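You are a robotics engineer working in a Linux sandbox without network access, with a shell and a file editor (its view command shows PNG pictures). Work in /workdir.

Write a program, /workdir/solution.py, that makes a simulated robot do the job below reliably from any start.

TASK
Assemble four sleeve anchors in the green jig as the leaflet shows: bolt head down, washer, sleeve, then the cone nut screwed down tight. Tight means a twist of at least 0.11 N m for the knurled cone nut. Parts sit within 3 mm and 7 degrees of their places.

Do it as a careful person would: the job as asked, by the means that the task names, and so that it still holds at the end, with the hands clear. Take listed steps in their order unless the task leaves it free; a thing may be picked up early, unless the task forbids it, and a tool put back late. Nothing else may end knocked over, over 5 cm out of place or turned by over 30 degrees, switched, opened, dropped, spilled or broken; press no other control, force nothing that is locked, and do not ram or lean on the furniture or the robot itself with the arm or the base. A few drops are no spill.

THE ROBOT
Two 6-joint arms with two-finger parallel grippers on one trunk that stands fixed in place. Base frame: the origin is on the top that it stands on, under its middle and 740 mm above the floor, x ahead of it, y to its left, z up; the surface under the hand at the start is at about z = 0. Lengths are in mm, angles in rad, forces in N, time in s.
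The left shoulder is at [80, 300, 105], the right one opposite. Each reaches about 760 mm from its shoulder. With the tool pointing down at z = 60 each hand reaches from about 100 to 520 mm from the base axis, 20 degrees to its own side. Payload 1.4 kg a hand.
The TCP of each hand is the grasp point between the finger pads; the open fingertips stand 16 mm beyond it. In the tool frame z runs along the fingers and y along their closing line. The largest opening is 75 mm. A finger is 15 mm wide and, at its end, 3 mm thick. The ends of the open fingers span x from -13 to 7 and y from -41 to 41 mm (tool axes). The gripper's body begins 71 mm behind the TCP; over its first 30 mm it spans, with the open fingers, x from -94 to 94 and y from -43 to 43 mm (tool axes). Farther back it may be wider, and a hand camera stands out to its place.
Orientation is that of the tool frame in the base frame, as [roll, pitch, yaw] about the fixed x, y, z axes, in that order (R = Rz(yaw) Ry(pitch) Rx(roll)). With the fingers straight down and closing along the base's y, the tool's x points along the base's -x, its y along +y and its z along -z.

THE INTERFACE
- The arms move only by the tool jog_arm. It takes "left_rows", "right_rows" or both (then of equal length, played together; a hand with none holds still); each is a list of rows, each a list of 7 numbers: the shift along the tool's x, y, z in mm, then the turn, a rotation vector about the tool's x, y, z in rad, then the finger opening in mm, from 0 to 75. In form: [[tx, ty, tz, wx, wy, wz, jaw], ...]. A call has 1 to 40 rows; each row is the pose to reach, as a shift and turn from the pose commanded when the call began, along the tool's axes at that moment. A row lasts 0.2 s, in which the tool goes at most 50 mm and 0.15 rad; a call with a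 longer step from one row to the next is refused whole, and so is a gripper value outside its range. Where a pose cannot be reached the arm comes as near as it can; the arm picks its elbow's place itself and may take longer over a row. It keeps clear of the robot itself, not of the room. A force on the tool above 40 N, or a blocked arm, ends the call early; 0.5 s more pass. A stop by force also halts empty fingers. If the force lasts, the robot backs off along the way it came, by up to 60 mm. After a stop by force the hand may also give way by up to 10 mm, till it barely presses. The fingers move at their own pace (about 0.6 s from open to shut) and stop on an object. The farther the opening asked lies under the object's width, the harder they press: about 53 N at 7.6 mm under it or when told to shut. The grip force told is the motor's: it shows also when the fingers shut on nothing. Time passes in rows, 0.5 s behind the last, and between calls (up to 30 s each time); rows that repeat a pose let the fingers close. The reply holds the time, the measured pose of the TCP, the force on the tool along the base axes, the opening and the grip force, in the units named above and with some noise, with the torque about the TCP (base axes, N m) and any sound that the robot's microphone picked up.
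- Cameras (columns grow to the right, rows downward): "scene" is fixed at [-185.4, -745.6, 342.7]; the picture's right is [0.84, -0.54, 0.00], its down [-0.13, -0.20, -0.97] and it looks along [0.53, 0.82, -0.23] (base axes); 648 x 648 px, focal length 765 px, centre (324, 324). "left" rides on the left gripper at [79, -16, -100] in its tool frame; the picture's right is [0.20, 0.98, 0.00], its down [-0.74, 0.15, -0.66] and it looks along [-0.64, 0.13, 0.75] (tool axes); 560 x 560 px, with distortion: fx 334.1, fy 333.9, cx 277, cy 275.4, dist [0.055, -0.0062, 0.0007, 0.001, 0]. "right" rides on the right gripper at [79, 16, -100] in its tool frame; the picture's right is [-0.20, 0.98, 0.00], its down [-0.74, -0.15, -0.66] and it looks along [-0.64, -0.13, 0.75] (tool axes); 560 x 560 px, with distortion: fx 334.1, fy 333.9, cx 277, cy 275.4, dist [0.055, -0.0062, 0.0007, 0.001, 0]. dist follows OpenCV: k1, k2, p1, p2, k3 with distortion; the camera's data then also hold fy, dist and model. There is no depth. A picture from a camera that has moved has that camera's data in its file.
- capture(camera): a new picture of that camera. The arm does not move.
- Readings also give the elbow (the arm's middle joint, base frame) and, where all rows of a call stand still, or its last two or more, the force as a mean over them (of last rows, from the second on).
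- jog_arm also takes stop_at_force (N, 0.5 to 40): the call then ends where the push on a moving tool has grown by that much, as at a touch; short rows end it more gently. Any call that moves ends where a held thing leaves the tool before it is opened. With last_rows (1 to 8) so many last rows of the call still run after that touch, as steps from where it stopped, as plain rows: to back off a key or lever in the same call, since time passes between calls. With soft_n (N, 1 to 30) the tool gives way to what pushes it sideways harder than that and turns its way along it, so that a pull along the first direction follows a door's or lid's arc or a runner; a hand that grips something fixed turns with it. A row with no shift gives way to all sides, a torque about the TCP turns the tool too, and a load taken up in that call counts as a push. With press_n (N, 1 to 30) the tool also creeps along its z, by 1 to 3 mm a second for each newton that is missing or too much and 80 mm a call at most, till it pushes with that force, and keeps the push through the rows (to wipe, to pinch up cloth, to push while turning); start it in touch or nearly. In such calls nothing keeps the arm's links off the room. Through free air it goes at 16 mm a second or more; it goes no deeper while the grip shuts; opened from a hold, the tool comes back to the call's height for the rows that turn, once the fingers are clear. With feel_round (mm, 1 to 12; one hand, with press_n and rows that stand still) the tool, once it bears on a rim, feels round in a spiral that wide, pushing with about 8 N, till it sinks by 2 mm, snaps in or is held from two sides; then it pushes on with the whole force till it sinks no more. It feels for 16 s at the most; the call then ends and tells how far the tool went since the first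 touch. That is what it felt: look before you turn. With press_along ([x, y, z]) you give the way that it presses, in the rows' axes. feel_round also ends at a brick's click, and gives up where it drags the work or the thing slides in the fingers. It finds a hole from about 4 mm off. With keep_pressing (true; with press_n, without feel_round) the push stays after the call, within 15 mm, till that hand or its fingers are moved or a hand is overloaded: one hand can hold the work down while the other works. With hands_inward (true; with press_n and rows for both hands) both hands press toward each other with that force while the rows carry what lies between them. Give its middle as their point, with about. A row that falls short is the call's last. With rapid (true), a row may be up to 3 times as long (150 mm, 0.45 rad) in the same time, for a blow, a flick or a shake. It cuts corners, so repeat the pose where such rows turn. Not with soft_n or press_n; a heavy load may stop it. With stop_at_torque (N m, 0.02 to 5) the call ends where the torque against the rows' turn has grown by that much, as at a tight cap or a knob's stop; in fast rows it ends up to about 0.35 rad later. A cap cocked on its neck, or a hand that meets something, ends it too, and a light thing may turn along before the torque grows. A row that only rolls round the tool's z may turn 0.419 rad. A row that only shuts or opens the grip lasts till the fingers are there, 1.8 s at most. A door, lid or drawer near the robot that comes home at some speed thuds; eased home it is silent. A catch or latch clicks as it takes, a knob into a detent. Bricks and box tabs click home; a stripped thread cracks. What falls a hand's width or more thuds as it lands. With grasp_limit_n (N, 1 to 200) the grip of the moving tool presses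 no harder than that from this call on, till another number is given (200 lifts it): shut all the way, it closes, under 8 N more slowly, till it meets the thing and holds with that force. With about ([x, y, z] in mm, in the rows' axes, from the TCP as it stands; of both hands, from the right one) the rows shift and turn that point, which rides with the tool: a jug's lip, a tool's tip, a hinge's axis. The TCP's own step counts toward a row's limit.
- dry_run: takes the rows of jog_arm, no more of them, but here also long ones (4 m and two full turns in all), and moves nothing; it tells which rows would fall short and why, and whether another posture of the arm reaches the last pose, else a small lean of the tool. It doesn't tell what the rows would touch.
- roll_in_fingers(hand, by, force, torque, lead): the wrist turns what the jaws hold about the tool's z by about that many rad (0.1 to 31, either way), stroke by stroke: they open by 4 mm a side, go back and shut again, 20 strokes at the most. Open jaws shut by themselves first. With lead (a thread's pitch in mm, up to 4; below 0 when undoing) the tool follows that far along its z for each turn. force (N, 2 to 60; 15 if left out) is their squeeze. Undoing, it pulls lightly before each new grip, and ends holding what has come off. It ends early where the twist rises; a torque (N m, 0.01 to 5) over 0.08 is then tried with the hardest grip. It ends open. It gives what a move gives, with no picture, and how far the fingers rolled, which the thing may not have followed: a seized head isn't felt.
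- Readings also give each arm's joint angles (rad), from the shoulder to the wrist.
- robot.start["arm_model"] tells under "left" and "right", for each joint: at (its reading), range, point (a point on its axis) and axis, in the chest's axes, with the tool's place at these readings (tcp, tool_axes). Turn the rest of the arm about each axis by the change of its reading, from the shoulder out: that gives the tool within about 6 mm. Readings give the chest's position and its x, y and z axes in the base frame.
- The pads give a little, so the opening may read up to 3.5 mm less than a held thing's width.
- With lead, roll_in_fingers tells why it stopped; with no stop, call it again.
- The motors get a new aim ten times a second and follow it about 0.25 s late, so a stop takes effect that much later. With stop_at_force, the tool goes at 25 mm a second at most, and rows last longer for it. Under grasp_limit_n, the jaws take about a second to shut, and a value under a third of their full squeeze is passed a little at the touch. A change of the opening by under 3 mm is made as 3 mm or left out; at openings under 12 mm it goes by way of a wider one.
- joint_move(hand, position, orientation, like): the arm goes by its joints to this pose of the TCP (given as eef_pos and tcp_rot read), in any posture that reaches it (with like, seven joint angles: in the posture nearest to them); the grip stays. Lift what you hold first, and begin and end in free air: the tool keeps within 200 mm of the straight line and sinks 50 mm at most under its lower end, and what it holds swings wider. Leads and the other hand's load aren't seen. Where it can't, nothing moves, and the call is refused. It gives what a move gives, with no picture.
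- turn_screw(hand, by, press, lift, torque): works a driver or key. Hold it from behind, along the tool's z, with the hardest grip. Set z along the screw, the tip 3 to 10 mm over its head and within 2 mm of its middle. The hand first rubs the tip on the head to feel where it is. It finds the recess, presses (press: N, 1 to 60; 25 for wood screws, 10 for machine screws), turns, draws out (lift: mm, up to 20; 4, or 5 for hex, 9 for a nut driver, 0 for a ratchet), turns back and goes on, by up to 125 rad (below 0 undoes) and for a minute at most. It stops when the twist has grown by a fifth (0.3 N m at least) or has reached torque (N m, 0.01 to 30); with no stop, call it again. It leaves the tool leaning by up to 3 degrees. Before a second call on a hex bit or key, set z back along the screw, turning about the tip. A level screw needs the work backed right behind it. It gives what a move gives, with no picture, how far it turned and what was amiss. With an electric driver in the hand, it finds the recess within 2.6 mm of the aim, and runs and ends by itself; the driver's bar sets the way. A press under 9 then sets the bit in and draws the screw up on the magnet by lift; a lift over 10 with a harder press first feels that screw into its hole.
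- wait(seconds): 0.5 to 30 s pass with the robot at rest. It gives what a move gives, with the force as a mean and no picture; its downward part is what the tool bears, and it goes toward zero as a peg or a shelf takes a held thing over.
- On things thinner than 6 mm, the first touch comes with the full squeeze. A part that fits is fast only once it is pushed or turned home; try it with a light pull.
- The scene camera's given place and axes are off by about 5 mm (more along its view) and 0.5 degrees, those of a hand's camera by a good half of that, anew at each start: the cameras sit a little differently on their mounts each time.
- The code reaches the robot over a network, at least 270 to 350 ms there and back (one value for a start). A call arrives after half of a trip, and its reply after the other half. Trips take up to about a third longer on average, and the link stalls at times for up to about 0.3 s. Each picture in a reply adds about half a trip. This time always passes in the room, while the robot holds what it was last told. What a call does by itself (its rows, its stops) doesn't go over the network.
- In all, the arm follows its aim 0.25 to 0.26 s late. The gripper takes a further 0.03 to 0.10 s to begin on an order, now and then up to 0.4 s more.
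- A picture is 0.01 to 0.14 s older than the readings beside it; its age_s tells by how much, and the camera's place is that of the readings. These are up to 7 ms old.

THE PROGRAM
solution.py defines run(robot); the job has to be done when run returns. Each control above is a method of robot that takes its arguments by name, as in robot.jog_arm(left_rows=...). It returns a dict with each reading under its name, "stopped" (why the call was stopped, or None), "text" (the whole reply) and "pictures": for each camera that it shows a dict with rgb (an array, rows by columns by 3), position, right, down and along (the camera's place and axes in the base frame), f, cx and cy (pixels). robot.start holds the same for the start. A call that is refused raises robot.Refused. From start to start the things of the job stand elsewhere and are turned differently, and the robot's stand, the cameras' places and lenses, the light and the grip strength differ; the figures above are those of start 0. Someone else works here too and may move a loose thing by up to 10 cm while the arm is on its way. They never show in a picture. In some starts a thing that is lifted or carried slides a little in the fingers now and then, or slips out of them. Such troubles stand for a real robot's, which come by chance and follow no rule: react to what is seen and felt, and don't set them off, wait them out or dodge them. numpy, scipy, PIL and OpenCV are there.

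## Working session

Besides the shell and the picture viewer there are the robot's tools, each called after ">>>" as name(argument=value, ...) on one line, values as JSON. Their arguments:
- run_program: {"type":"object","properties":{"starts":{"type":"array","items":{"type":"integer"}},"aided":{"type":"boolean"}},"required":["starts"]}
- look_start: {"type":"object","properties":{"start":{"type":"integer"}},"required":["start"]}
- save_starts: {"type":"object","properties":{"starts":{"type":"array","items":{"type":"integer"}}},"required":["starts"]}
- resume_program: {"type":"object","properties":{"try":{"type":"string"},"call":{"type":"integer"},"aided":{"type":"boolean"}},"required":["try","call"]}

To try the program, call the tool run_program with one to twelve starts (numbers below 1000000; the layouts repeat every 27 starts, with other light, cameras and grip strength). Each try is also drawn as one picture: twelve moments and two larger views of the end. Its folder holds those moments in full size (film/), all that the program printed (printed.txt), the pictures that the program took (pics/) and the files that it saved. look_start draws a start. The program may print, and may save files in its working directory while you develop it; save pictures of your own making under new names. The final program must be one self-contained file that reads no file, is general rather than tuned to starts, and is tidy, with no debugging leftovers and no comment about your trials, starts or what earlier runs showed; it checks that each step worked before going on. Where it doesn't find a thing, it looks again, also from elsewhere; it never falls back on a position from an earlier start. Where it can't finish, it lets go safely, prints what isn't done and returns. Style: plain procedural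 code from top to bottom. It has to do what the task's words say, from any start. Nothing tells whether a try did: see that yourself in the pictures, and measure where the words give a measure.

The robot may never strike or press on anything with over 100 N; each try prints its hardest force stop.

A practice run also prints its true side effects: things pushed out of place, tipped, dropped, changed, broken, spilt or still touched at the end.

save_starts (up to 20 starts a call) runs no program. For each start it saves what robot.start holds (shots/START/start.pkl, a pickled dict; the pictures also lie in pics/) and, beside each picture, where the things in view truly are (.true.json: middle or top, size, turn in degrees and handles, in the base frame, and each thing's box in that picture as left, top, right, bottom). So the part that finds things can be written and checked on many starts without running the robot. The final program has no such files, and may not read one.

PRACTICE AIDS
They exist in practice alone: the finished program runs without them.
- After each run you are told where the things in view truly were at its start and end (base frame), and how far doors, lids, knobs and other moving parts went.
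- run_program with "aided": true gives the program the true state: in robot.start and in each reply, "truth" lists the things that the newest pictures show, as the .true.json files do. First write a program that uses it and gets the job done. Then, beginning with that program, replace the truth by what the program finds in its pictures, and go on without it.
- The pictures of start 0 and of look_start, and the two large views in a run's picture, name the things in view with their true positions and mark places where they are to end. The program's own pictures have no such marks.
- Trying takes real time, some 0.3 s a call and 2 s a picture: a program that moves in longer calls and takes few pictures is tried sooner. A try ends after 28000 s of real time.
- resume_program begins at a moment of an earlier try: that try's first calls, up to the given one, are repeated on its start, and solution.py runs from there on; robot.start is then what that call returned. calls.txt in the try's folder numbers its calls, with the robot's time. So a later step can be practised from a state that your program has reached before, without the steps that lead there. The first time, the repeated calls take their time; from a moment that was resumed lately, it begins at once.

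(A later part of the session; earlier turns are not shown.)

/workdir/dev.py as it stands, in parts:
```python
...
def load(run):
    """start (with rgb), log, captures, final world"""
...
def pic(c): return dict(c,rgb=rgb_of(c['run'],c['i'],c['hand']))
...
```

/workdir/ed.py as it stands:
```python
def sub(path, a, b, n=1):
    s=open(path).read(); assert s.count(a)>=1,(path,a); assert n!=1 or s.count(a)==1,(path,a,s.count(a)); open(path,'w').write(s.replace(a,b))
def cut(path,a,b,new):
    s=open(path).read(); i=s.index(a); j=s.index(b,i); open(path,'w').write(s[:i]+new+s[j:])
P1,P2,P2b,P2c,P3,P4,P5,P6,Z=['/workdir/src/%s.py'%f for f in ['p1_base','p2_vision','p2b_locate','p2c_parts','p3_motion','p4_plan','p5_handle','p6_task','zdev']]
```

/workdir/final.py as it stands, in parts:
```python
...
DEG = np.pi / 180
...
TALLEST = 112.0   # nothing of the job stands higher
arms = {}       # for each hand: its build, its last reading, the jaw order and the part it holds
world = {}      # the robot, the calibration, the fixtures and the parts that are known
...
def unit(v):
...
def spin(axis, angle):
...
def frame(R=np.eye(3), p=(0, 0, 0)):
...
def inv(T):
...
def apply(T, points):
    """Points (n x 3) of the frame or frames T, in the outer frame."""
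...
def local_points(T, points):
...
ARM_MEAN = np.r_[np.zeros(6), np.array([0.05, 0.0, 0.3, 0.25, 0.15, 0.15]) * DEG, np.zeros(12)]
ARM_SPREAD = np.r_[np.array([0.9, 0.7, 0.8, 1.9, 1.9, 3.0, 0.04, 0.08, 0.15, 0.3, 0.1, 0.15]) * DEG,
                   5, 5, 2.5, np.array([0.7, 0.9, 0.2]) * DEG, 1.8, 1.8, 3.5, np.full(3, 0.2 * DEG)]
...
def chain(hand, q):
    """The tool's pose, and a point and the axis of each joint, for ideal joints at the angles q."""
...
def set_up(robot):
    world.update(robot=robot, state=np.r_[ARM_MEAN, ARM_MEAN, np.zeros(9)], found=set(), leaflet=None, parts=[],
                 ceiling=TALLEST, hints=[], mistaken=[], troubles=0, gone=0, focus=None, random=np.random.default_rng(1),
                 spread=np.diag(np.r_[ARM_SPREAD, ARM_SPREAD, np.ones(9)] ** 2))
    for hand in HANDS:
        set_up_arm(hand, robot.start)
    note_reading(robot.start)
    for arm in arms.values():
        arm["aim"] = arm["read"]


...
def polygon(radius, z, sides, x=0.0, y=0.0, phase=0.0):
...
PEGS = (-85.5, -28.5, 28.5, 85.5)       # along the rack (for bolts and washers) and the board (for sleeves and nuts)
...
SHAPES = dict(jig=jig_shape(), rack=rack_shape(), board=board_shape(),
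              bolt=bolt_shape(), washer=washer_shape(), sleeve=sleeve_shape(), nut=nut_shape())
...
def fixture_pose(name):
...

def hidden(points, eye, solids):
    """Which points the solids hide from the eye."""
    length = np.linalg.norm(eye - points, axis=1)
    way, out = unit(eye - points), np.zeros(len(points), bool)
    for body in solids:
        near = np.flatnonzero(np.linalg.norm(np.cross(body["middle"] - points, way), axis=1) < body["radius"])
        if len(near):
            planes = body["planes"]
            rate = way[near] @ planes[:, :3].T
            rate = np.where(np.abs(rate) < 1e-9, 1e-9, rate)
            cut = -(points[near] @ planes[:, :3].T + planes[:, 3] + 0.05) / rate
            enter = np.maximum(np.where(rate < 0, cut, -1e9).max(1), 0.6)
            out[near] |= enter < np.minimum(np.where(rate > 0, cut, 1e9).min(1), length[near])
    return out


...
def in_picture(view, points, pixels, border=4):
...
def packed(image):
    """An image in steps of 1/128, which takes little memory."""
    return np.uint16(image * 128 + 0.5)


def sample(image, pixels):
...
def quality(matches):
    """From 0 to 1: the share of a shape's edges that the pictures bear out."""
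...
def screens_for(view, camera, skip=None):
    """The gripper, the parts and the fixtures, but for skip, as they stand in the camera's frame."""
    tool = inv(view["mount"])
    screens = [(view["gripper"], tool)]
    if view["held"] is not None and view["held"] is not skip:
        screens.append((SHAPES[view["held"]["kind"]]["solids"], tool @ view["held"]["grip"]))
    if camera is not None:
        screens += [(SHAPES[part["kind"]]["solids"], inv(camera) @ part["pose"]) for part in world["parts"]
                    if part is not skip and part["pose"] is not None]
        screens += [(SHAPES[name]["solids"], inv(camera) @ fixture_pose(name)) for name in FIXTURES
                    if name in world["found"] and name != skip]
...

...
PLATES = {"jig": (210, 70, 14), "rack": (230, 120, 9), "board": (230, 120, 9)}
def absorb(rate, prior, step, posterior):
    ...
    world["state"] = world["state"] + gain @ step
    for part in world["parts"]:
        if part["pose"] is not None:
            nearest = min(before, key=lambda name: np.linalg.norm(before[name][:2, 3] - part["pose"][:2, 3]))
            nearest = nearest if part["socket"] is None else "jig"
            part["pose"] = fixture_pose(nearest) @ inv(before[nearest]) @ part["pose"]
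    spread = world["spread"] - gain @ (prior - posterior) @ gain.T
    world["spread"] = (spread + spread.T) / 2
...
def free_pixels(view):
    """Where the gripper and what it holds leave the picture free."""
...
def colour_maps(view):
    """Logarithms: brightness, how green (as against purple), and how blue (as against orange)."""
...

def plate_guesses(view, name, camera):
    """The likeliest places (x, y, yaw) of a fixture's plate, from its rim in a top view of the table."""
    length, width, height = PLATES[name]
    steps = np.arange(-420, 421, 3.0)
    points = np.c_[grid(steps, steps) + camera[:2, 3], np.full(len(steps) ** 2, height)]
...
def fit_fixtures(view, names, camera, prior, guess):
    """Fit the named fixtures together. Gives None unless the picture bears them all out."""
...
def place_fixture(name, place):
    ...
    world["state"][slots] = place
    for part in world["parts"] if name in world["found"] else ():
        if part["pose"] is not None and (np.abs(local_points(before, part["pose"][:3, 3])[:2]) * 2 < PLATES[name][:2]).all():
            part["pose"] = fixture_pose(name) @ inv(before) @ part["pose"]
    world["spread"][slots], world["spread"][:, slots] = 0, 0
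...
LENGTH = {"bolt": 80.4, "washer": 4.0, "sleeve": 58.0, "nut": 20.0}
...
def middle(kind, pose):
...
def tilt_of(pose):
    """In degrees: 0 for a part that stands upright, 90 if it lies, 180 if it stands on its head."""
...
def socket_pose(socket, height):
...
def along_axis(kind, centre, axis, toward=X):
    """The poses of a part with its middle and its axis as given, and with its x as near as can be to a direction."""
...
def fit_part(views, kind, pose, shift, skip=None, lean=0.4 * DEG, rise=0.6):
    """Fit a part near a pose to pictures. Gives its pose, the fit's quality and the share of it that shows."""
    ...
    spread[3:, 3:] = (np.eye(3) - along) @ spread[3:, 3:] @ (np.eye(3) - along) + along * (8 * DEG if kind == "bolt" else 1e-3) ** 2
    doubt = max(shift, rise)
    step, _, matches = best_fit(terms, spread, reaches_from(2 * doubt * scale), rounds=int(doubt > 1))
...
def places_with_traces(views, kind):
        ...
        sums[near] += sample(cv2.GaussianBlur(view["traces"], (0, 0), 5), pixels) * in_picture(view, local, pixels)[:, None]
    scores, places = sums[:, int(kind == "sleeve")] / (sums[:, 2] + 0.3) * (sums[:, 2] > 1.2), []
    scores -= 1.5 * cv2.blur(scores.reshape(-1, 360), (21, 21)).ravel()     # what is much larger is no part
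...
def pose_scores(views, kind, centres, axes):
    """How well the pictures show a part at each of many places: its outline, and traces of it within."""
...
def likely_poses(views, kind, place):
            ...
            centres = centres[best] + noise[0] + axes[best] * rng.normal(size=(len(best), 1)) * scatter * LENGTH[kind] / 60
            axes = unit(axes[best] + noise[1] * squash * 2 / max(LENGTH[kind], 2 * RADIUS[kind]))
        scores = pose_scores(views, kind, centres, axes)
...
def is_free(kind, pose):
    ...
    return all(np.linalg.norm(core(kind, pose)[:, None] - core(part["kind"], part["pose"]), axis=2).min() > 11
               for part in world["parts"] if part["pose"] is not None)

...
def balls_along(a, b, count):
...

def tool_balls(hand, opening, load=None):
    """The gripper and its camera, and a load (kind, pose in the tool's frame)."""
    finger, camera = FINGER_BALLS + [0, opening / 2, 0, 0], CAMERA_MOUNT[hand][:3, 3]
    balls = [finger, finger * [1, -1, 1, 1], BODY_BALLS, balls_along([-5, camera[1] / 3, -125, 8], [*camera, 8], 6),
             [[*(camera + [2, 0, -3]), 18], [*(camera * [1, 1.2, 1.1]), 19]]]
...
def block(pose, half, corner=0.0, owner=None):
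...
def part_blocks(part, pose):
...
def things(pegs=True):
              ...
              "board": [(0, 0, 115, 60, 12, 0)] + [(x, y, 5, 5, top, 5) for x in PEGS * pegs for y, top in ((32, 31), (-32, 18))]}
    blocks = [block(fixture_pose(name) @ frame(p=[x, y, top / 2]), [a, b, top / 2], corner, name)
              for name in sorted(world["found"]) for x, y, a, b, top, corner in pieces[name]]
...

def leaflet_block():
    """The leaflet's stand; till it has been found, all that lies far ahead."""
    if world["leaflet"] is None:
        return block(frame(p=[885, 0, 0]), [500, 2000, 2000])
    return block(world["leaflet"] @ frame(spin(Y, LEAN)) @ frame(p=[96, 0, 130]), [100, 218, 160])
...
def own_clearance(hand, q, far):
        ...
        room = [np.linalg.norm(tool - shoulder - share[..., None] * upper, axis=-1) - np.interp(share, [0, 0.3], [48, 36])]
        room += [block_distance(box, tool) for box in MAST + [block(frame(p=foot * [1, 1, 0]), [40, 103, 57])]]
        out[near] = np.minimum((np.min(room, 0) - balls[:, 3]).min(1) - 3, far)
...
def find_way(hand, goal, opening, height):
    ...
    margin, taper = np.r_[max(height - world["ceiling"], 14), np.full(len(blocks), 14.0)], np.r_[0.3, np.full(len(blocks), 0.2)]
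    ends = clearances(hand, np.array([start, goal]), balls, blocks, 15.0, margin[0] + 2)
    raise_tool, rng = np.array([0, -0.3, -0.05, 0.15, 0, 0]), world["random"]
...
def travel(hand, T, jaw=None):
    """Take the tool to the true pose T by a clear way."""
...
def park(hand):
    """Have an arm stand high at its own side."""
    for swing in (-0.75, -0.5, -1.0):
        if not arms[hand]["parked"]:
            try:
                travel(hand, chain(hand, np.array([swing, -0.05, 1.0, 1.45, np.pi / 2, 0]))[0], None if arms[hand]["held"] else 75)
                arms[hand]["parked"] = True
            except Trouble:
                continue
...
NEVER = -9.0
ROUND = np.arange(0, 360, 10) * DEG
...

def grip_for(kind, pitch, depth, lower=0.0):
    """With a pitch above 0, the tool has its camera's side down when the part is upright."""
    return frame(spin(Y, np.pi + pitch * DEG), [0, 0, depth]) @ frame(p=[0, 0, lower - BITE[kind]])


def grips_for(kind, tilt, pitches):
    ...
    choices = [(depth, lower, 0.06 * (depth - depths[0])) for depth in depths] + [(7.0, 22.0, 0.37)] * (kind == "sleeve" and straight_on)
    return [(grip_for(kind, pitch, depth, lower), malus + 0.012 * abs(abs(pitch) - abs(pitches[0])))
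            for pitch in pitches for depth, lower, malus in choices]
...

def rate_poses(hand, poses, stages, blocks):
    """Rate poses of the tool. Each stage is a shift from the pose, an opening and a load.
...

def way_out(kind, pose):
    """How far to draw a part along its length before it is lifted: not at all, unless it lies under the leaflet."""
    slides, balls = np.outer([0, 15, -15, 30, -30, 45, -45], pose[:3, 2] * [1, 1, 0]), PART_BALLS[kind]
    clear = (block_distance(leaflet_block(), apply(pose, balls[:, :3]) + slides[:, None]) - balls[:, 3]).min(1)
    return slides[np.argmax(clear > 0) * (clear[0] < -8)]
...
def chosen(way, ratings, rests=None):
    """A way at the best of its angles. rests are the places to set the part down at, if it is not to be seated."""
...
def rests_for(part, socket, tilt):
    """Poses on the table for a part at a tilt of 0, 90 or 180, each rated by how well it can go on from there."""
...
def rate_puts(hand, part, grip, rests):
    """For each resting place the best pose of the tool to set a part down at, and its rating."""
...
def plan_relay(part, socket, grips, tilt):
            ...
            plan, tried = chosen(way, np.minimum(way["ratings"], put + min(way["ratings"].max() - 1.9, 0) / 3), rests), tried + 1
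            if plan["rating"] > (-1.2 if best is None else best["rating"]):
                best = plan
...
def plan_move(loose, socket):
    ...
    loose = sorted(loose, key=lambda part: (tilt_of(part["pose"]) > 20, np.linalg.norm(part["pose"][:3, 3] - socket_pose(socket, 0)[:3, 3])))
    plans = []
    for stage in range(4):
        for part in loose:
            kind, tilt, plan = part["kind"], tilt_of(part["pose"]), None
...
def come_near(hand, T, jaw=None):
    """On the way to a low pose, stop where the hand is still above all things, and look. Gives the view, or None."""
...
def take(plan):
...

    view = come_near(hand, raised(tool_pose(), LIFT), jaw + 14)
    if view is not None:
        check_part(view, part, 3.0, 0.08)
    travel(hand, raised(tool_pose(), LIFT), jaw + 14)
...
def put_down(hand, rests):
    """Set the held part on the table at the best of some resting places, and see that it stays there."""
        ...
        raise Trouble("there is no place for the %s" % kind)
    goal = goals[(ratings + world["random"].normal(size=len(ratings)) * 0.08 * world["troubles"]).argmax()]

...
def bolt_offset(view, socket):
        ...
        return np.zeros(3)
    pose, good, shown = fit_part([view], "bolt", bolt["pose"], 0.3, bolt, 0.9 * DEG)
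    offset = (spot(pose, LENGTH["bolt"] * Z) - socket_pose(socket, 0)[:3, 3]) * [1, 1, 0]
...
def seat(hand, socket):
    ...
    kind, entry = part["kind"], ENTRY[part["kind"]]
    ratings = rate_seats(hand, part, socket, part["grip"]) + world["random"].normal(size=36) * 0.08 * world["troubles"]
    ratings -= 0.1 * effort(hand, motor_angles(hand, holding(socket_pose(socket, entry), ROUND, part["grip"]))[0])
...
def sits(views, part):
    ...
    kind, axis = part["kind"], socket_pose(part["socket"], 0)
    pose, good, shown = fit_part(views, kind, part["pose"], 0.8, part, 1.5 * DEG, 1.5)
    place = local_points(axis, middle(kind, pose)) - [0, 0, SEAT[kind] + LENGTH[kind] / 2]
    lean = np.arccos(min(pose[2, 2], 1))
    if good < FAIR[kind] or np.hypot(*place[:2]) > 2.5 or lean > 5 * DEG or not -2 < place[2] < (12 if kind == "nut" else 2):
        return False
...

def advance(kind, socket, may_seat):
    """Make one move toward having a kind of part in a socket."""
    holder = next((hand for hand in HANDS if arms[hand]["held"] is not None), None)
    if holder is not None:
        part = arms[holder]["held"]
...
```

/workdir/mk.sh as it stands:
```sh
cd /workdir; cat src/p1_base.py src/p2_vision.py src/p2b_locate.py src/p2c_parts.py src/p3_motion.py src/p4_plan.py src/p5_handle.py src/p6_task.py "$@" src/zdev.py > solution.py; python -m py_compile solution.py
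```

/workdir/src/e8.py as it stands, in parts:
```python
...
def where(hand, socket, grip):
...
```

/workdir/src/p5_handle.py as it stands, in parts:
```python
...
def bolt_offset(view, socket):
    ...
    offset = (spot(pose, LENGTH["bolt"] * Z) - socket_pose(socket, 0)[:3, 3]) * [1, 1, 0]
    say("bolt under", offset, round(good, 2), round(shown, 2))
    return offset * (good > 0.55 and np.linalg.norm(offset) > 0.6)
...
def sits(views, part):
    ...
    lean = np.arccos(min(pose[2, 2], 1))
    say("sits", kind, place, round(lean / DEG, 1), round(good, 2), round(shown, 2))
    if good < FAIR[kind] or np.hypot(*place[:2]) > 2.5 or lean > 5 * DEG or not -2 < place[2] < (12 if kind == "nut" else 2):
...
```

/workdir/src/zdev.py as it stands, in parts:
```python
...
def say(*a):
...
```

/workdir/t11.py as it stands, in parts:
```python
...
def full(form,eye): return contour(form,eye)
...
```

```bash
cd /workdir; cp -r src old/src_020b; cat > wrap.py <<'E'
"""Wrap long code lines of the sources inside their outermost brackets; the AST must stay the same."""
import ast, io, tokenize, re
LIM=120
def wrap_once(src):
    L=src.split('\n'); toks=list(tokenize.generate_tokens(io.StringIO(src).readline))
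    stack=[]; cands={}
    for i,t in enumerate(toks):
        if t.type==tokenize.OP and t.string in ')]}': stack.pop()
        if stack and t.start[0]==toks[i-1].end[0]:
            prev=toks[i-1]; kind=None
            if t.type==tokenize.NAME and t.string in('for','if','or','and'): kind={'for':0,'if':0.3,'or':0.6,'and':0.6}[t.string]
            elif prev.type==tokenize.OP and prev.string==',' and t.type not in(tokenize.NL,tokenize.COMMENT): kind=0.5
            if kind is not None:
                # commas between the targets of a comprehension's for are no places to break
                j=i-1; infor=False
                while j>0 and toks[j].start[0]==t.start[0]:
                    if toks[j].string=='in': break
                    if toks[j].string in('for','lambda'): infor=prev.string==','; break
                    j-=1
                if not infor: cands.setdefault(t.start[0],[]).append((len(stack),kind,t.start[1],stack[-1]))
        if t.type==tokenize.OP and t.string in '([{': stack.append(t.end[1])
    for n,l in enumerate(L,1):
        if len(l)>LIM and not re.match(r'\s*say\(',l):
            ok=[c for c in cands.get(n,[]) if c[2]<=LIM and c[3]+len(l)-c[2]<=LIM and c[2]-c[3]>8 and c[3]<64]
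            if ok and '  # ' not in l:
                d,k,col,ind=min(ok,key=lambda c:(c[0]+c[1],-c[2]))
                if d<=2:
                    L[n-1]=l[:col].rstrip()+'\n'+' '*ind+l[col:]
                    print(L[n-1]); return '\n'.join(L),True
    return src,False
for p in ['p1_base','p2_vision','p2b_locate','p2c_parts','p3_motion','p4_plan','p5_handle','p6_task']:
    f='/workdir/src/%s.py'%p; s0=s=open(f).read(); go=True
    while go: s,go=wrap_once(s)
    assert ast.dump(ast.parse(s))==ast.dump(ast.parse(s0)); open(f,'w').write(s)
E
python wrap.py; echo ------; grep -n '.\{121,\}' src/p*.py | grep -v 'say('
```

```text
                 ceiling=TALLEST, hints=[], mistaken=[], troubles=0, gone=0, focus=None,
                 random=np.random.default_rng(1),
FINGER_EDGES = np.vstack([edge([5.67, 3.15, 13.63], [5.86, 7.55, -11.89], 2),
                          edge([5.86, 7.55, -11.89], [6.08, 19.1, -40], 2.2),
                          edge([-6.79, -0.33, 14.42], [-55.11, 2.5, -40], 4.5),
                          edge([6.51, 0.51, 16.43], [-6.79, -0.33, 14.42], 4),
    view = dict(hand=hand, rgb=rgb, f=picture["f"], fy=picture.get("fy", picture["f"]), cx=picture["cx"],
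                cy=picture["cy"],
        scores = sum(outline_scores(view, form, pose_of(starts), pose_of(best[0]), screens)
                     for view, form, pose_of, screens in terms)
        fit = max((solve_edges(terms, spread, (3.4, 2.4, 1.6, 1.6), start)
                   for start in starts[np.argsort(-scores)[:2]]), key=merit)
    rate = np.vstack([gap(camera, modelled_camera(view, world["state"] + np.eye(count) * 1e-5)).T / 1e-5,
                      np.eye(count)[48:]])
    return sample(colour_maps(view), pixels), in_picture(view, local, pixels,
                                                         1) & (sample(free_pixels(view), pixels) > 0.9)
        apart = [np.hypot(*np.subtract(place, other)[:2]) > 25 or abs(wrap(place[2] - other[2], np.pi)) > 0.25
                 for other in chosen]
        if best > 0.76 or any(np.linalg.norm(place[:2] - world["state"][SLOT[other]][:2]) < 80
                              for other in fit["names"]):
    step, posterior, matches = solve_edges([fixture_term(view, name, camera) for name in names], prior,
                                           (2.4, 1.6, 1.6), guess)
            fit = fit_fixtures(view, fit["names"] + [name], camera, prior,
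                               step) or dict(names=[], step=0 * step, posterior=prior)
    maps = [np.clip((colour_maps(view)[..., 2] + 0.24) / 0.08, -1, 1) * (view["rgb"].min(2) < 235) * free_pixels(view)
            for view in views]
    counts = [len(visible_edges(view, form, pose_of(np.zeros(6)), screens)[0])
              for view, form, pose_of, screens in terms]
        best = max(best, fit_part(views, kind, pose, 1.5, skip, **freedom),
                   key=lambda fit: fit[1] + bias * (fit is best))
        steel, brass = np.minimum(stands_out,
                                  (0.22 - green) / 0.08), np.minimum((green - 0.2) / 0.12, (-0.5 - blue) / 0.2)
    known = [(SHAPES[part["kind"]]["solids"], inv(view["pose"]) @ part["pose"])
             for part in world["parts"] if part["pose"] is not None]
        sums[near] += sample(cv2.GaussianBlur(view["traces"], (0, 0), 5),
                             pixels) * in_picture(view, local, pixels)[:, None]
            best = np.repeat(np.argsort(-pose_scores(views, kind, centres, axes))[:round(8 * scatter)],
                             round(36 / scatter))
    return dict(back=inv(pose), middle=pose[:3, 3], half=half, corner=corner, owner=owner,
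                extent=np.abs(pose[:3, :3]) @ half)
    spans = {"bolt": [(6.2, 0, 80.5), (11, 0, 8)], "washer": [(15, 0, 4)], "sleeve": [(9, 0, 58)],
             "nut": [(9.4, 0, 20)]}
              "board": [(0, 0, 115, 60, 12, 0)] + [(x, y, 5, 5, top, 5) for x in PEGS * pegs
                                                   for y, top in ((32, 31), (-32, 18))]}
    return blocks + [box for part in world["parts"] if part["pose"] is not None
                     for box in part_blocks(part, part["pose"])]
              column(frame(p=arms[other]["foot"] * [1, 1, 0]), 58, 0, 160),
              column(frame(p=arms[other]["foot"]), 75, 55, 330)]
    blocks += [block(frame(p=centre), [radius] * 3, radius, other)
               for centre, radius in zip(*link_balls(other, arms[other]["q"]))]
        tool, shoulder, upper = apply(poses[near],
                                      balls[:, :3]), points[near, 1:2], points[near, 2:3] - points[near, 1:2]
        room = [np.linalg.norm(tool - shoulder - share[..., None] * upper,
                               axis=-1) - np.interp(share, [0, 0.3], [48, 36])]
    margin, taper = np.r_[max(height - world["ceiling"], 14),
                          np.full(len(blocks), 14.0)], np.r_[0.3, np.full(len(blocks), 0.2)]
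                travel(hand, chain(hand, np.array([swing, -0.05, 1.0, 1.45, np.pi / 2, 0]))[0], None
                       if arms[hand]["held"] else 75)
    return [((tilt + 90) / 2 + more) * sign for more in ((0, -14, 14, 30) if tilt < 135 else (7, 0, 14, 21, -7))
            for sign in (1, -1)]
    choices = [(depth, lower, 0.06 * (depth - depths[0]))
               for depth in depths] + [(7.0, 22.0, 0.37)] * (kind == "sleeve" and straight_on)
    bites = np.linspace(6, LENGTH[kind] - 6,
                        5) if tilt == 90 and LENGTH[kind] > 30 else [LENGTH[kind] * (0.8 - tilt / 400)]
    grips = [grip_for(kind, pitch, depth, BITE[kind] - bite) for pitch in sorted(pitches) for bite in bites
             for depth in (11.5, 14.5)]
        grips += [frame(spin(X, sign * np.pi / 2), [0, sign * LENGTH[kind] / 2, depth]) for sign in (1, -1)
                  for depth in (10.0, 12.5)]
    return [box for box in obstacles(hand)
            if box["owner"] not in HANDS and not any(box["owner"] is part for part in parts)]
    return np.where(share > 0.25, np.minimum(ratings, np.maximum(high, low - 0.3)) - 1.5 * np.maximum(0.7 - share, 0),
                    NEVER)
                    ways.append(dict(part=part, pose=pose, hand=hand, grip=grip, jaw=jaw, slide=slide, angles=angles,
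                                     ratings=ratings))
        grips = [grip_for(kind, pitch, 15.2 if kind == "washer" else 7.0, 22.0 * (kind == "sleeve"))
                 for pitch in (0, 8, 16)]
            plan, tried = chosen(way, np.minimum(way["ratings"], put + min(way["ratings"].max() - 1.9, 0) / 3),
                                 rests), tried + 1
        return along_axis(kind, middle(kind, part["pose"]), part["pose"][:3, 2],
                          plan["pose"][:3, 0]) @ inv(plan["grip"])
        turn_about(hand, shifted(socket_pose(socket, 0), offset), part["grip"], (angle, angle - turn),
                   (inside, inside), 0.08)
    choices = [rests_for(part, socket, tilt)
               for tilt in {"washer": [0], "nut": [0, 90, 180]}.get(part["kind"], [0, 90])]
    put_down(hand, max(choices,
                       key=lambda rests: rate_puts(hand, part, part["grip"], rests)[1].max() + (rests["tilt"] == 0)))
------
src/p2_vision.py:197:    """A picture, with the arm's state and with what is needed to measure in it. Its lowest part shows only the gripper."""
src/p2_vision.py:266:    due = np.interp(sample(view["white"], pixels), [232, 246], [1, 0.2])    # little can show where the picture is blown out
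src/p2_vision.py:276:    weight = match["weight"] / (1 + (miss[0] / max(reach / 4, 0.45)) ** 2) ** (1 if reach > 2 else 2) / max(reach / 2, 1)
src/p2_vision.py:329:        starts = best[0] + world["random"].normal(size=(400, len(spread))) @ np.linalg.cholesky((scatter + scatter.T) / 2).T
src/p2b_locate.py:239:        if part["pose"] is not None and (np.abs(local_points(before, part["pose"][:3, 3])[:2]) * 2 < PLATES[name][:2]).all():
src/p2c_parts.py:8:FAIR = {"bolt": 0.5, "washer": 0.44, "sleeve": 0.44, "nut": 0.48}      # the quality of fit that does where a part is expected
src/p2c_parts.py:86:    spread, along = np.diag(np.array([shift, shift, rise, lean, lean, 8 * DEG]) ** 2), np.outer(pose[:3, 2], pose[:3, 2])
src/p2c_parts.py:87:    spread[3:, 3:] = (np.eye(3) - along) @ spread[3:, 3:] @ (np.eye(3) - along) + along * (8 * DEG if kind == "bolt" else 1e-3) ** 2
src/p2c_parts.py:105:    """For each pixel how much it speaks for a steel part that is not known, how much for a brass one, and whether it can."""
src/p2c_parts.py:182:            centres = centres[best] + noise[0] + axes[best] * rng.normal(size=(len(best), 1)) * scatter * LENGTH[kind] / 60
src/p2c_parts.py:211:    """Whether no known part stands in the room that a loose part at this pose needs. An empty socket may look like a nut."""
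src/p2c_parts.py:270:    """Whether a part at a pose would bear on something, without reaching into it but for the holes of the jig and the rack."""
src/p2c_parts.py:312:    """Fit a held part to a picture, maybe turned about its axis. Gives its pose in the tool's frame and the fit's quality."""
src/p3_motion.py:26:    "sleeve": np.vstack([balls_along([0, 0, 9, 9], [0, 0, 49, 9], 6)] + [np.c_[polygon(6, z, 6), np.full(6, 3)] for z in (3, 55)]),
src/p3_motion.py:27:    "nut": np.vstack([np.c_[polygon(4.4, 3, 6), np.full(6, 3)], np.c_[polygon(5.4, 16, 6), np.full(6, 4)], [[0, 0, 10, 9.3]]])}
src/p3_motion.py:231:        inner = start + shares.reshape(count, 2, 1) * (goal - start) + rng.normal(size=(count, 2, 6)) * scatter * [0.6, 0.6, 1, 1, 0.7, 1]
src/p3_motion.py:319:    """Go where a camera shows a place on the table, and search its picture. Gives the view in a list, if there is one."""
src/p3_motion.py:321:    for hand in sorted(hands, key=lambda hand: np.linalg.norm(arms[hand]["foot"] - target) - 150 * bool(arms[hand]["held"])):
src/p4_plan.py:64:    """The grip to reckon with when a part is set down at a tilt. Short parts fall the last bit, so the tool leans less."""
src/p4_plan.py:140:    """Rate seating a part at each angle of ROUND. The camera has to see enough of the jig, and a nut needs room to turn."""
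src/p4_plan.py:163:    """The ways to take a part with one of some grips, the best first. Where it is crowded, it may be held off centre."""
src/p4_plan.py:175:                    ratings += world["random"].normal(size=len(angles)) * 0.08 * world["troubles"] - malus - tight - abs(aside) / 15
src/p4_plan.py:245:    return rests["poses"] @ frame(spin(Z, angles[ratings.argmax(1)])), np.where(best > 0, (best + rests["ratings"]) / 2, NEVER)
src/p4_plan.py:264:    loose = sorted(loose, key=lambda part: (tilt_of(part["pose"]) > 20, np.linalg.norm(part["pose"][:3, 3] - socket_pose(socket, 0)[:3, 3])))
src/p5_handle.py:8:DOWN, DOWN_IF_BOUND = 0.45, 2.0         # mm over its seat within which a nut counts as down: by sight, and if it binds too
src/p5_handle.py:236:    """Whether pictures show a part in its place in the jig. A nut may be anywhere on the thread; its height is noted."""
src/p5_handle.py:242:    if good < FAIR[kind] or np.hypot(*place[:2]) > 2.5 or lean > 5 * DEG or not -2 < place[2] < (12 if kind == "nut" else 2):
src/p6_task.py:171:        if not loose or world["troubles"] % 3 == 2:     # what is known of them may be wrong, so they are searched for anew
```

```bash
cd /workdir; cat > e_wrap.py <<'E'
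from ed import *
sub(P1,'''    world.update(robot=robot, state=np.r_[ARM_MEAN, ARM_MEAN, np.zeros(9)], found=set(), leaflet=None, parts=[],
                 ceiling=TALLEST, hints=[], mistaken=[], troubles=0, gone=0, focus=None,
                 random=np.random.default_rng(1),
                 spread=np.diag(np.r_[ARM_SPREAD, ARM_SPREAD, np.ones(9)] ** 2))
''','''    world.update(robot=robot, random=np.random.default_rng(1), state=np.r_[ARM_MEAN, ARM_MEAN, np.zeros(9)],
                 spread=np.diag(np.r_[ARM_SPREAD, ARM_SPREAD, np.ones(9)] ** 2), found=set(), leaflet=None, parts=[],
                 ceiling=TALLEST, hints=[], mistaken=[], troubles=0, gone=0, focus=None)
''')
cut(P2,'    """A picture, with the arm','    view["white"]','''    """A picture without its lowest rows, which show only the gripper, and all that is needed to measure in it."""
    rgb = np.array(picture["rgb"][:400])
    tone = cv2.GaussianBlur(np.sqrt(rgb.astype(np.float32) + 8) * 16, (0, 0), 0.6)
    view = dict(f=picture["f"], fy=picture.get("fy", picture["f"]), cx=picture["cx"], cy=picture["cy"],
                dist=picture.get("dist", np.zeros(5)), hand=hand, q=arms[hand]["q"], opening=arms[hand]["opening"],
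                held=arms[hand]["held"], rgb=rgb, tone=packed(tone), soft=packed(cv2.GaussianBlur(tone, (0, 0), 1.3)))
''')
sub(P2,'[1, 0.2])    # little can show where the picture is blown out','[1, 0.2])    # little shows where it is blown out')
sub(P2,'''    weight = match["weight"] / (1 + (miss[0] / max(reach / 4, 0.45)) ** 2) ** (1 if reach > 2 else 2) / max(reach / 2, 1)
''','''    outlying = (1 + (miss[0] / max(reach / 4, 0.45)) ** 2) ** (1 if reach > 2 else 2)
    weight = match["weight"] / outlying / max(reach / 2, 1)
''')
sub(P2,'''        starts = best[0] + world["random"].normal(size=(400, len(spread))) @ np.linalg.cholesky((scatter + scatter.T) / 2).T
''','''        root = np.linalg.cholesky((scatter + scatter.T) / 2)
        starts = best[0] + world["random"].normal(size=(400, len(spread))) @ root.T
''')
cut(P2b,'    return sample(colour_maps(view), pixels), in_picture','\n\n\ndef plate_guesses','''    shows = in_picture(view, local, pixels, 1) & (sample(free_pixels(view), pixels) > 0.9)
    return sample(colour_maps(view), pixels), shows''')
cut(P2b,'            fit = fit_fixtures(view, fit["names"] + [name], camera, prior,\n','        else:','''            fit = fit_fixtures(view, fit["names"] + [name], camera, prior, step)
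            fit = fit or dict(names=[], step=0 * step, posterior=prior)
''')
sub(P2b,'''    for part in world["parts"] if name in world["found"] else ():
        if part["pose"] is not None and (np.abs(local_points(before, part["pose"][:3, 3])[:2]) * 2 < PLATES[name][:2]).all():
''','''    for part in resting_parts() if name in world["found"] else ():
        if (np.abs(local_points(before, part["pose"][:3, 3])[:2]) * 2 < PLATES[name][:2]).all():
''')
sub(P2b,'''    for part in world["parts"]:
        if part["pose"] is not None:
            nearest = min(before, key=lambda name: np.linalg.norm(before[name][:2, 3] - part["pose"][:2, 3]))
            nearest = nearest if part["socket"] is None else "jig"
            part["pose"] = fixture_pose(nearest) @ inv(before[nearest]) @ part["pose"]
''','''    for part in resting_parts():
        nearest = min(before, key=lambda name: np.linalg.norm(before[name][:2, 3] - part["pose"][:2, 3]))
        nearest = nearest if part["socket"] is None else "jig"
        part["pose"] = fixture_pose(nearest) @ inv(before[nearest]) @ part["pose"]
''')
sub(P2,'''def hidden(points, eye, solids):''','''def resting_parts():
    return [part for part in world["parts"] if part["pose"] is not None]


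def hidden(points, eye, solids):''')
sub(P2,'''        screens += [(SHAPES[part["kind"]]["solids"], inv(camera) @ part["pose"]) for part in world["parts"]
                    if part is not skip and part["pose"] is not None]
''','''        screens += [(SHAPES[part["kind"]]["solids"], inv(camera) @ part["pose"]) for part in resting_parts()
                    if part is not skip]
''')
sub(P2c,'''0.48}      # the quality of fit that does where a part is expected
SURE = 0.66                                                             # the quality that does anywhere
''','''0.48}       # the fit that does where a part is expected
SURE = 0.66                                                             # the fit that does anywhere
''')
cut(P2c,'    spread, along = np.diag(np.array([shift','    doubt = max(shift, rise)','''    spread = np.diag(np.array([shift, shift, rise, lean, lean, 8 * DEG]) ** 2)
    along, roll = np.outer(pose[:3, 2], pose[:3, 2]), 8 * DEG if kind == "bolt" else 1e-3
    spread[3:, 3:] = (np.eye(3) - along) @ spread[3:, 3:] @ (np.eye(3) - along) + along * roll ** 2
''')
sub(P2c,'For each pixel how much it speaks for a steel part that is not known, how much for a brass one, and whether it can.','How much each pixel speaks for an unknown steel part, how much for a brass one, and whether it can tell.')
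cut(P2c,'        steel, brass = np.minimum(stands_out,','        sharp =','''        steel = np.minimum(stands_out, (0.22 - green) / 0.08)
        brass = np.minimum((green - 0.2) / 0.12, (-0.5 - blue) / 0.2)
''')
cut(P2c,'    known = [(SHAPES[part["kind"]]','    return np.uint16','''    known = [(SHAPES[part["kind"]]["solids"], inv(view["pose"]) @ part["pose"]) for part in resting_parts()]
''')
cut(P2c,'        sums[near] += sample(cv2','    scores, places =','''        blurred = cv2.GaussianBlur(view["traces"], (0, 0), 5)
        sums[near] += sample(blurred, pixels) * in_picture(view, local, pixels)[:, None]
''')
cut(P2c,'            best = np.repeat(np.argsort(-pose_scores','            axes = unit(axes[best]','''            order = np.argsort(-pose_scores(views, kind, centres, axes))
            best = np.repeat(order[:round(8 * scatter)], round(36 / scatter))
            noise = rng.normal(size=(2, len(best), 3)) * scatter * rng.random((len(best), 1))
            slide = axes[best] * rng.normal(size=(len(best), 1)) * scatter * LENGTH[kind] / 60
            centres = centres[best] + noise[0] + slide
''')
sub(P2c,'Whether no known part stands in the room that a loose part at this pose needs. An empty socket may look like a nut.','Whether a loose part at this pose is clear of all known parts and of the sockets, which may look like nuts.')
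sub(P2c,'''               for part in world["parts"] if part["pose"] is not None)''','''               for part in resting_parts())''')
sub(P2c,'Whether a part at a pose would bear on something, without reaching into it but for the holes of the jig and the rack.','Whether a part at a pose would bear on something without reaching into it, but for the fixtures\' holes.')
sub(P2c,'Fit a held part to a picture, maybe turned about its axis. Gives its pose in the tool\'s frame and the fit\'s quality.','Fit a held part, maybe turned about its axis. Gives its pose in the tool\'s frame and the fit\'s quality.')
cut(P3,'    "sleeve": np.vstack([balls_along','\n\n\ndef tool_balls','''    "sleeve": np.vstack([balls_along([0, 0, 9, 9], [0, 0, 49, 9], 6),
                         *(np.c_[polygon(6, z, 6), np.full(6, 3)] for z in (3, 55))]),
    "nut": np.vstack([np.c_[polygon(4.4, 3, 6), np.full(6, 3)], np.c_[polygon(5.4, 16, 6), np.full(6, 4)],
                      [[0, 0, 10, 9.3]]])}''')
cut(P3,'              "board": [(0, 0, 115, 60, 12, 0)]','    blocks = [block(fixture_pose','''              "board": [(0, 0, 115, 60, 12, 0)]}
    pieces["board"] += [(x, y, 5, 5, top, 5) for x in PEGS * pegs for y, top in ((32, 31), (-32, 18))]
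''')
cut(P3,'    return blocks + [box for part in world["parts"]','\n\n\ndef leaflet_block','''    return blocks + [box for part in resting_parts() for box in part_blocks(part, part["pose"])]''')
cut(P3,'        tool, shoulder, upper = apply','        room += [block_distance','''        tool, shoulder = apply(poses[near], balls[:, :3]), points[near, 1:2]
        upper = points[near, 2:3] - shoulder
        share = np.clip(((tool - shoulder) * upper).sum(-1) / (upper ** 2).sum(-1), 0, 1)
        thickness = np.interp(share, [0, 0.3], [48, 36])
        room = [np.linalg.norm(tool - shoulder - share[..., None] * upper, axis=-1) - thickness]
''')
cut(P3,'    margin, taper = np.r_[','    ends = clearances','''    margin = np.r_[max(height - world["ceiling"], 14), np.full(len(blocks), 14.0)]
    taper = np.r_[0.3, np.full(len(blocks), 0.2)]
''')
sub(P3,'''(goal - start) + rng.normal(size=(count, 2, 6))''','''(goal - start)
        inner += rng.normal(size=(count, 2, 6))''')
cut(P3,'    for swing in (-0.75, -0.5, -1.0):','                arms[hand]["parked"] = True','''    for swing in (-0.75, -0.5, -1.0):
        if not arms[hand]["parked"]:
            T = chain(hand, np.array([swing, -0.05, 1.0, 1.45, np.pi / 2, 0]))[0]
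            try:
                travel(hand, T, None if arms[hand]["held"] else 75)
''')
sub(P3,'Go where a camera shows a place on the table, and search its picture. Gives the view in a list, if there is one.','Go where a camera shows a place on the table, and search its picture. Gives a list of one view, or of none.')
sub(P3,'''    for hand in sorted(hands, key=lambda hand: np.linalg.norm(arms[hand]["foot"] - target) - 150 * bool(arms[hand]["held"])):
''','''    far = {hand: np.linalg.norm(arms[hand]["foot"] - target) - 150 * bool(arms[hand]["held"]) for hand in hands}
    for hand in sorted(hands, key=far.get):
''')
cut(P4,'    return [((tilt + 90) / 2 + more)','\n\n\ndef grip_for','''    mores = (0, -14, 14, 30) if tilt < 135 else (7, 0, 14, 21, -7)
    return [((tilt + 90) / 2 + more) * sign for more in mores for sign in (1, -1)]''')
cut(P4,'    choices = [(depth, lower, 0.06','    return [(grip_for','''    choices = [(depth, lower, 0.06 * (depth - depths[0])) for depth in depths]
    choices += [(7.0, 22.0, 0.37)] * (kind == "sleeve" and straight_on)
''')
cut(P4,'    bites = np.linspace(6','    grips = [grip_for','''    lies_long = tilt == 90 and LENGTH[kind] > 30
    bites = np.linspace(6, LENGTH[kind] - 6, 5) if lies_long else [LENGTH[kind] * (0.8 - tilt / 400)]
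''')
sub(P4,'The grip to reckon with when a part is set down at a tilt. Short parts fall the last bit, so the tool leans less.','The grip to reckon with to set a part down at a tilt. Short parts fall the last bit, so the tool leans less.')
sub(P4,'Rate seating a part at each angle of ROUND. The camera has to see enough of the jig, and a nut needs room to turn.','Rate seating a part at each angle of ROUND. The camera has to see the jig, and a nut needs room to turn.')
sub(P4,'The ways to take a part with one of some grips, the best first. Where it is crowded, it may be held off centre.','The ways to take a part with one of some grips, the best first. In a crowd it may be held off centre.')
cut(P4,'    return np.where(share > 0.25','\n\n\ndef way_out','''    ratings = np.minimum(ratings, np.maximum(high, low - 0.3)) - 1.5 * np.maximum(0.7 - share, 0)
    return np.where(share > 0.25, ratings, NEVER)''')
sub(P4,'''ratings += world["random"].normal(size=len(angles)) * 0.08 * world["troubles"] - malus - tight - abs(aside) / 15''','''ratings += variety(len(angles)) - malus - tight - abs(aside) / 15''')
sub(P4,'''def rate_poses(''','''def variety(count):
    """Noise for ratings, so that a step that has gone wrong is tried in another way."""
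    return world["random"].normal(size=count) * 0.08 * world["troubles"]


def rate_poses(''')
sub(P5,'''world["random"].normal(size=len(ratings)) * 0.08 * world["troubles"]''','variety(len(ratings))')
sub(P5,'''world["random"].normal(size=36) * 0.08 * world["troubles"]''','variety(len(ROUND))')
sub(P4,'''    return rests["poses"] @ frame(spin(Z, angles[ratings.argmax(1)])), np.where(''','''    goals = rests["poses"] @ frame(spin(Z, angles[ratings.argmax(1)]))
    return goals, np.where(''')
cut(P4,'            plan, tried = chosen(','            if plan["rating"] > (-1.2','''            plan = chosen(way, np.minimum(way["ratings"], put + min(way["ratings"].max() - 1.9, 0) / 3), rests)
            tried += 1
''')
cut(P4,'    loose = sorted(loose, key','    plans = []','''    goal, plans = socket_pose(socket, 0)[:3, 3], []
    loose = sorted(loose, key=lambda part: (tilt_of(part["pose"]) > 20, np.linalg.norm(part["pose"][:3, 3] - goal)))
''')
sub(P4,'''goal)))
    plans = []
''','''goal)))
''')
cut(P5,'        return along_axis(kind, middle(kind, part["pose"])','\n\n    view = come_near(hand, raised','''        pose = along_axis(kind, middle(kind, part["pose"]), part["pose"][:3, 2], plan["pose"][:3, 0])
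        return pose @ inv(plan["grip"])''')
sub(P5,'# mm over its seat within which a nut counts as down: by sight, and if it binds too','# mm over its seat that count as down: by sight alone, and if it also binds')
sub(P5,'Whether pictures show a part in its place in the jig. A nut may be anywhere on the thread; its height is noted.','Whether pictures show a part in its place in the jig. A nut may be anywhere on the thread, which is noted.')
sub(P5,'''    lean = np.arccos(min(pose[2, 2], 1))
''','''    lean, highest = np.arccos(min(pose[2, 2], 1)), 12 if kind == "nut" else 2
''')
sub(P5,'< (12 if kind == "nut" else 2):','< highest:')
sub(P5,'''    pose, good, shown = fit_part([view], "bolt", bolt["pose"], 0.3, bolt, 0.9 * DEG)''','''    pose, good, _ = fit_part([view], "bolt", bolt["pose"], 0.3, bolt, 0.9 * DEG)''')
sub(P5,'''say("bolt under", offset, round(good, 2), round(shown, 2))''','''say("bolt under", offset, round(good, 2))''')
sub(P5,'''    pose, good, shown = fit_part(views, kind, part["pose"], 0.8''','''    pose, good, _ = fit_part(views, kind, part["pose"], 0.8''')
sub(P5,'''round(lean / DEG, 1), round(good, 2), round(shown, 2))''','''round(lean / DEG, 1), round(good, 2))''')
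sub(P6,'# what is known of them may be wrong, so they are searched for anew','# they may not be as noted, so they are searched for anew')
cut(P6,'    choices = [rests_for(part, socket, tilt)','\n\n\ndef advance','''    tilts = {"washer": [0], "nut": [0, 90, 180]}.get(part["kind"], [0, 90])
    choices = [rests_for(part, socket, tilt) for tilt in tilts]
    merits = [rate_puts(hand, part, part["grip"], rests)[1].max() + (rests["tilt"] == 0) for rests in choices]
    put_down(hand, choices[np.argmax(merits)])''')
E
python e_wrap.py && python mkfinal.py && bash mk.sh; grep -n '.\{121,\}' final.py; grep -n 'pose"\] is not None' final.py
```

```text
unused top {'run'}
2337 lines; 0 over 120; 0 over 130
365:    return [part for part in world["parts"] if part["pose"] is not None]
2218:        if part["pose"] is not None and on_top:
```

```bash
cd /workdir; export OMP_NUM_THREADS=1; python - <<'E'
from ed import *
sub(P2,'''def resting_parts():
''','''def resting_parts():
    """The known parts that are not in a hand."""
''')
E
python mkfinal.py; bash mk.sh; cat dev.py | head -40; cat t58.py; cat fake.py | head -60
```

```text
unused top {'run'}
2338 lines; 0 over 120; 0 over 130
import pickle,types,sys,time,glob,copy,os,json
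for _f in ['p1_base','p2_vision','p2b_locate','p2c_parts','p3_motion','p4_plan','p5_handle','p6_task']:
    try: _s=open(f'/workdir/src/{_f}.py').read()
    except FileNotFoundError: continue
    exec(compile(_s,f'/workdir/src/{_f}.py','exec'))
from mont import mont
np.set_printoptions(precision=2,suppress=True,linewidth=190)
def say(*a): pass
def rgb_of(run,i,cam): return cv2.imread(f'/workdir/runs/{run}/pics/{i:03d}_{cam}.png')[...,::-1].copy()
def load(run):
    """start (with rgb), log, captures, final world"""
    st,L,W=pickle.load(open(f'/workdir/runs/{run}/log.pkl','rb'))[:3];out=[]
    for c in st['pictures']:
        if os.path.exists(f'/workdir/runs/{run}/pics/000_{c}.png'): st['pictures'][c]['rgb']=rgb_of(run,0,c)
    prev=st;names=sorted(int(os.path.basename(f)[:3]) if os.path.basename(f)[3]=='_' else int(os.path.basename(f)[:4]) for f in glob.glob(f'/workdir/runs/{run}/pics/*.png'));names=[n for n in names if n>0]
    for i,e in enumerate(L):
        if e['name']=='capture':
            c=e['args']['camera'];out.append(dict(e['reply']['pictures'][c],hand=c,read=prev,truth=e['reply'].get('truth'),i=names[len(out)],call=i+1,snap=e['snap'],run=run))
        elif 'left_eef_pos' in e['reply']: prev=e['reply']
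    return st,L,out,W
def pic(c): return dict(c,rgb=rgb_of(c['run'],c['i'],c['hand']))
def restore(c):
    w,a=copy.deepcopy(c['snap']);world.clear();world.update(w);arms.clear();arms.update(a);upgrade();return make_view(c['hand'],pic(c))
def truths(st,caps):
    T={}
    for tr in [st.get('truth')]+[c['truth'] for c in caps]:
        for t in tr or []: T.setdefault(t['name'],{})[tuple(t['centre'])]=t
    return T
def drawv(view,sets,zoom=2,box=None):
    im=cv2.resize(view['rgb'][...,::-1],None,fx=zoom,fy=zoom,interpolation=cv2.INTER_CUBIC)
    for uv,col in sets:
        for u in uv: cv2.circle(im,tuple(int(round(((x+.5)*zoom-.5)*8)) for x in u),6,col,-1,cv2.LINE_AA,3)
    if box is not None: im=im[max(box[1],0)*zoom:box[3]*zoom,max(box[0],0)*zoom:box[2]*zoom]
    return im
def overlay(view,zoom=2,box=(0,0,560,300)):
    sets=[];cam=view['pose']
    for n in world['found']: sets.append((visible_edges(view,SHAPES[n],inv(cam)@fixture_pose(n),screens_for(view,cam,n))[1],(0,0,255) if n in view.get('fixtures',[]) else (255,0,255)))
    for p in world['parts']:
        if p['pose'] is not None: sets.append((visible_edges(view,SHAPES[p['kind']],inv(cam)@p['pose'],screens_for(view,cam,p))[1],(255,0,0)))
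    h=view['held']
# replay take_stock's looking on logged pictures
exec(open('dev.py').read())
def say(*a):
    if not (a[0] in('usual','stock') and (a[-2]==0 or a[-1]==0 and a[0]=='stock')): print('  ',*a)
run=sys.argv[1];st,L,caps,W=load(run);cs=[c for c in caps if c['call']>=int(sys.argv[2])]
restore(cs[0]);it=iter(cs)
class Done(Exception): pass
def look_at(target,distance,heading=None,hands=HANDS):
    c=next(it)
    if c['call']>int(sys.argv[3]): raise Done
    note_reading(c['read']);v=make_view(c['hand'],pic(c));loosen(.04);locate(v,True);print('look',c['call'],v['fixtures']);return [v]
try:
    if len(sys.argv)>4: world['robot']=types.SimpleNamespace(start=st);survey()
    else: take_stock(true_pose(cs[0]['hand'])[:2,3])
except Done: print('more looks needed')
print([(p['kind'],p['socket'],middle(p['kind'],p['pose']).round().tolist()) for p in world['parts'] if p['pose'] is not None])
# kinematic stand-in for dry tests of motion code: returns commanded poses and a fixed picture
import pickle,numpy as np,sys,time
from scipy.spatial.transform import Rotation
import solution as S
class Fake:
    Refused=ValueError
    def __init__(s,n): s.start=pickle.load(open(f'/workdir/shots/{n}/start.pkl','rb'));s.r=dict(s.start);s.T={h:S.frame(Rotation.from_euler('xyz',s.r[h+'_tcp_rot']).as_matrix(),s.r[h+'_eef_pos']) for h in S.HANDS}
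    def jog_arm(s,**k):
        s.r=dict(s.r,stopped=None)
        for h in S.HANDS:
            if h+'_rows' in k:
                R=np.array(k[h+'_rows']);T=s.T[h]@S.frame(S.rot(R[:,3:6]),R[:,:3]);g=S.gap(np.vstack([s.T[h][None],T[:-1]]),T)
                assert np.linalg.norm(g[:,:3],axis=1).max()<50 and np.linalg.norm(g[:,3:],axis=1).max()<.15,g
                s.T[h]=T[-1];s.r[h+'_eef_pos']=T[-1][:3,3];s.r[h+'_tcp_rot']=Rotation.from_matrix(T[-1][:3,:3]).as_euler('xyz');s.r['t']+=.2*len(R)+.8;s.r[h+'_opening']=R[-1,6]
        return s.r
    def capture(s,camera): p=dict(s.start['pictures'][camera]);p['rgb']=p['rgb']*0+128;return dict(pictures={camera:p})
import os;os.chdir('/tmp');S.run(Fake(int(sys.argv[1])))
```

```bash
cd /workdir; export OMP_NUM_THREADS=1; cat > replay.py <<'E'
# replay a logged run through a program file; report how far its calls agree
exec(open('dev.py').read())
import importlib.util
spec=importlib.util.spec_from_file_location('F',sys.argv[2] if len(sys.argv)>2 else 'final.py');F=importlib.util.module_from_spec(spec);spec.loader.exec_module(F)
run=sys.argv[1];st,L,caps,W=load(run);capi={c['call']:c for c in caps}
class Stop(BaseException): pass
class R:
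    start=st;n=0;worst=0
    class Refused(Exception): pass
    def __getattr__(s,name):
        def call(**k):
            e=L[s.n];s.n+=1
            if name!=e['name'] or set(k)!=set(e['args']): print('differs at',s.n,name,list(k),e['name'],list(e['args']));raise Stop
            for a in k:
                if a!='camera':
                    x,y=np.array(k[a]),np.array(e['args'][a]);d=np.abs(x-y).max() if x.shape==y.shape else 99
                    if d>max(s.worst,.01): print('call',s.n,a,'diff',d,x.shape,y.shape)
                    s.worst=max(s.worst,d) if d<99 else s.worst
            r=dict(e['reply'])
            if name=='capture': r['pictures']={k['camera']:pic(capi[s.n])}
            return r
        return call
r=R()
try: F.run(r)
except Stop: pass
print('calls',r.n,'of',len(L),'worst',r.worst)
E
(timeout 550 python replay.py 020_start1007 2>&1 | tail -22) & (timeout 550 python replay.py 020_start1014 2>&1 | tail -12 > /tmp/r2.txt); wait; echo; cat /tmp/r2.txt
```

```text
trouble: the sleeve has left the fingers
trouble: the sleeve has left the fingers
trouble: the arm did not get there: it fell short
call 397 grasp_limit_n diff 175.0 () ()
call 398 left_rows diff 99 (40, 7) (36, 7)
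call 398 stop_at_torque diff 0.10000000000000002 () ()
call 400 left_rows diff 99 (4, 7) (1, 7)
differs at 401 jog_arm ['left_rows'] capture ['camera']
calls 401 of 757 worst 0.10000000000000002

trouble: the sleeve has left the fingers
call 342 grasp_limit_n diff 175.0 () ()
call 343 right_rows diff 99 (40, 7) (34, 7)
call 343 stop_at_torque diff 0.14 () ()
call 348 right_rows diff 99 (40, 7) (34, 7)
call 350 right_rows diff 99 (4, 7) (3, 7)
differs at 351 jog_arm ['right_rows'] capture ['camera']
calls 351 of 700 worst 0.14
```

```bash
cd /workdir; cp -r src old/src_021; cp final.py solution.py; cp final.py old/final_021.py; python -m py_compile solution.py; grep -c "say(\|traceback\|pickle\|open(" solution.py
```

```text
0
```

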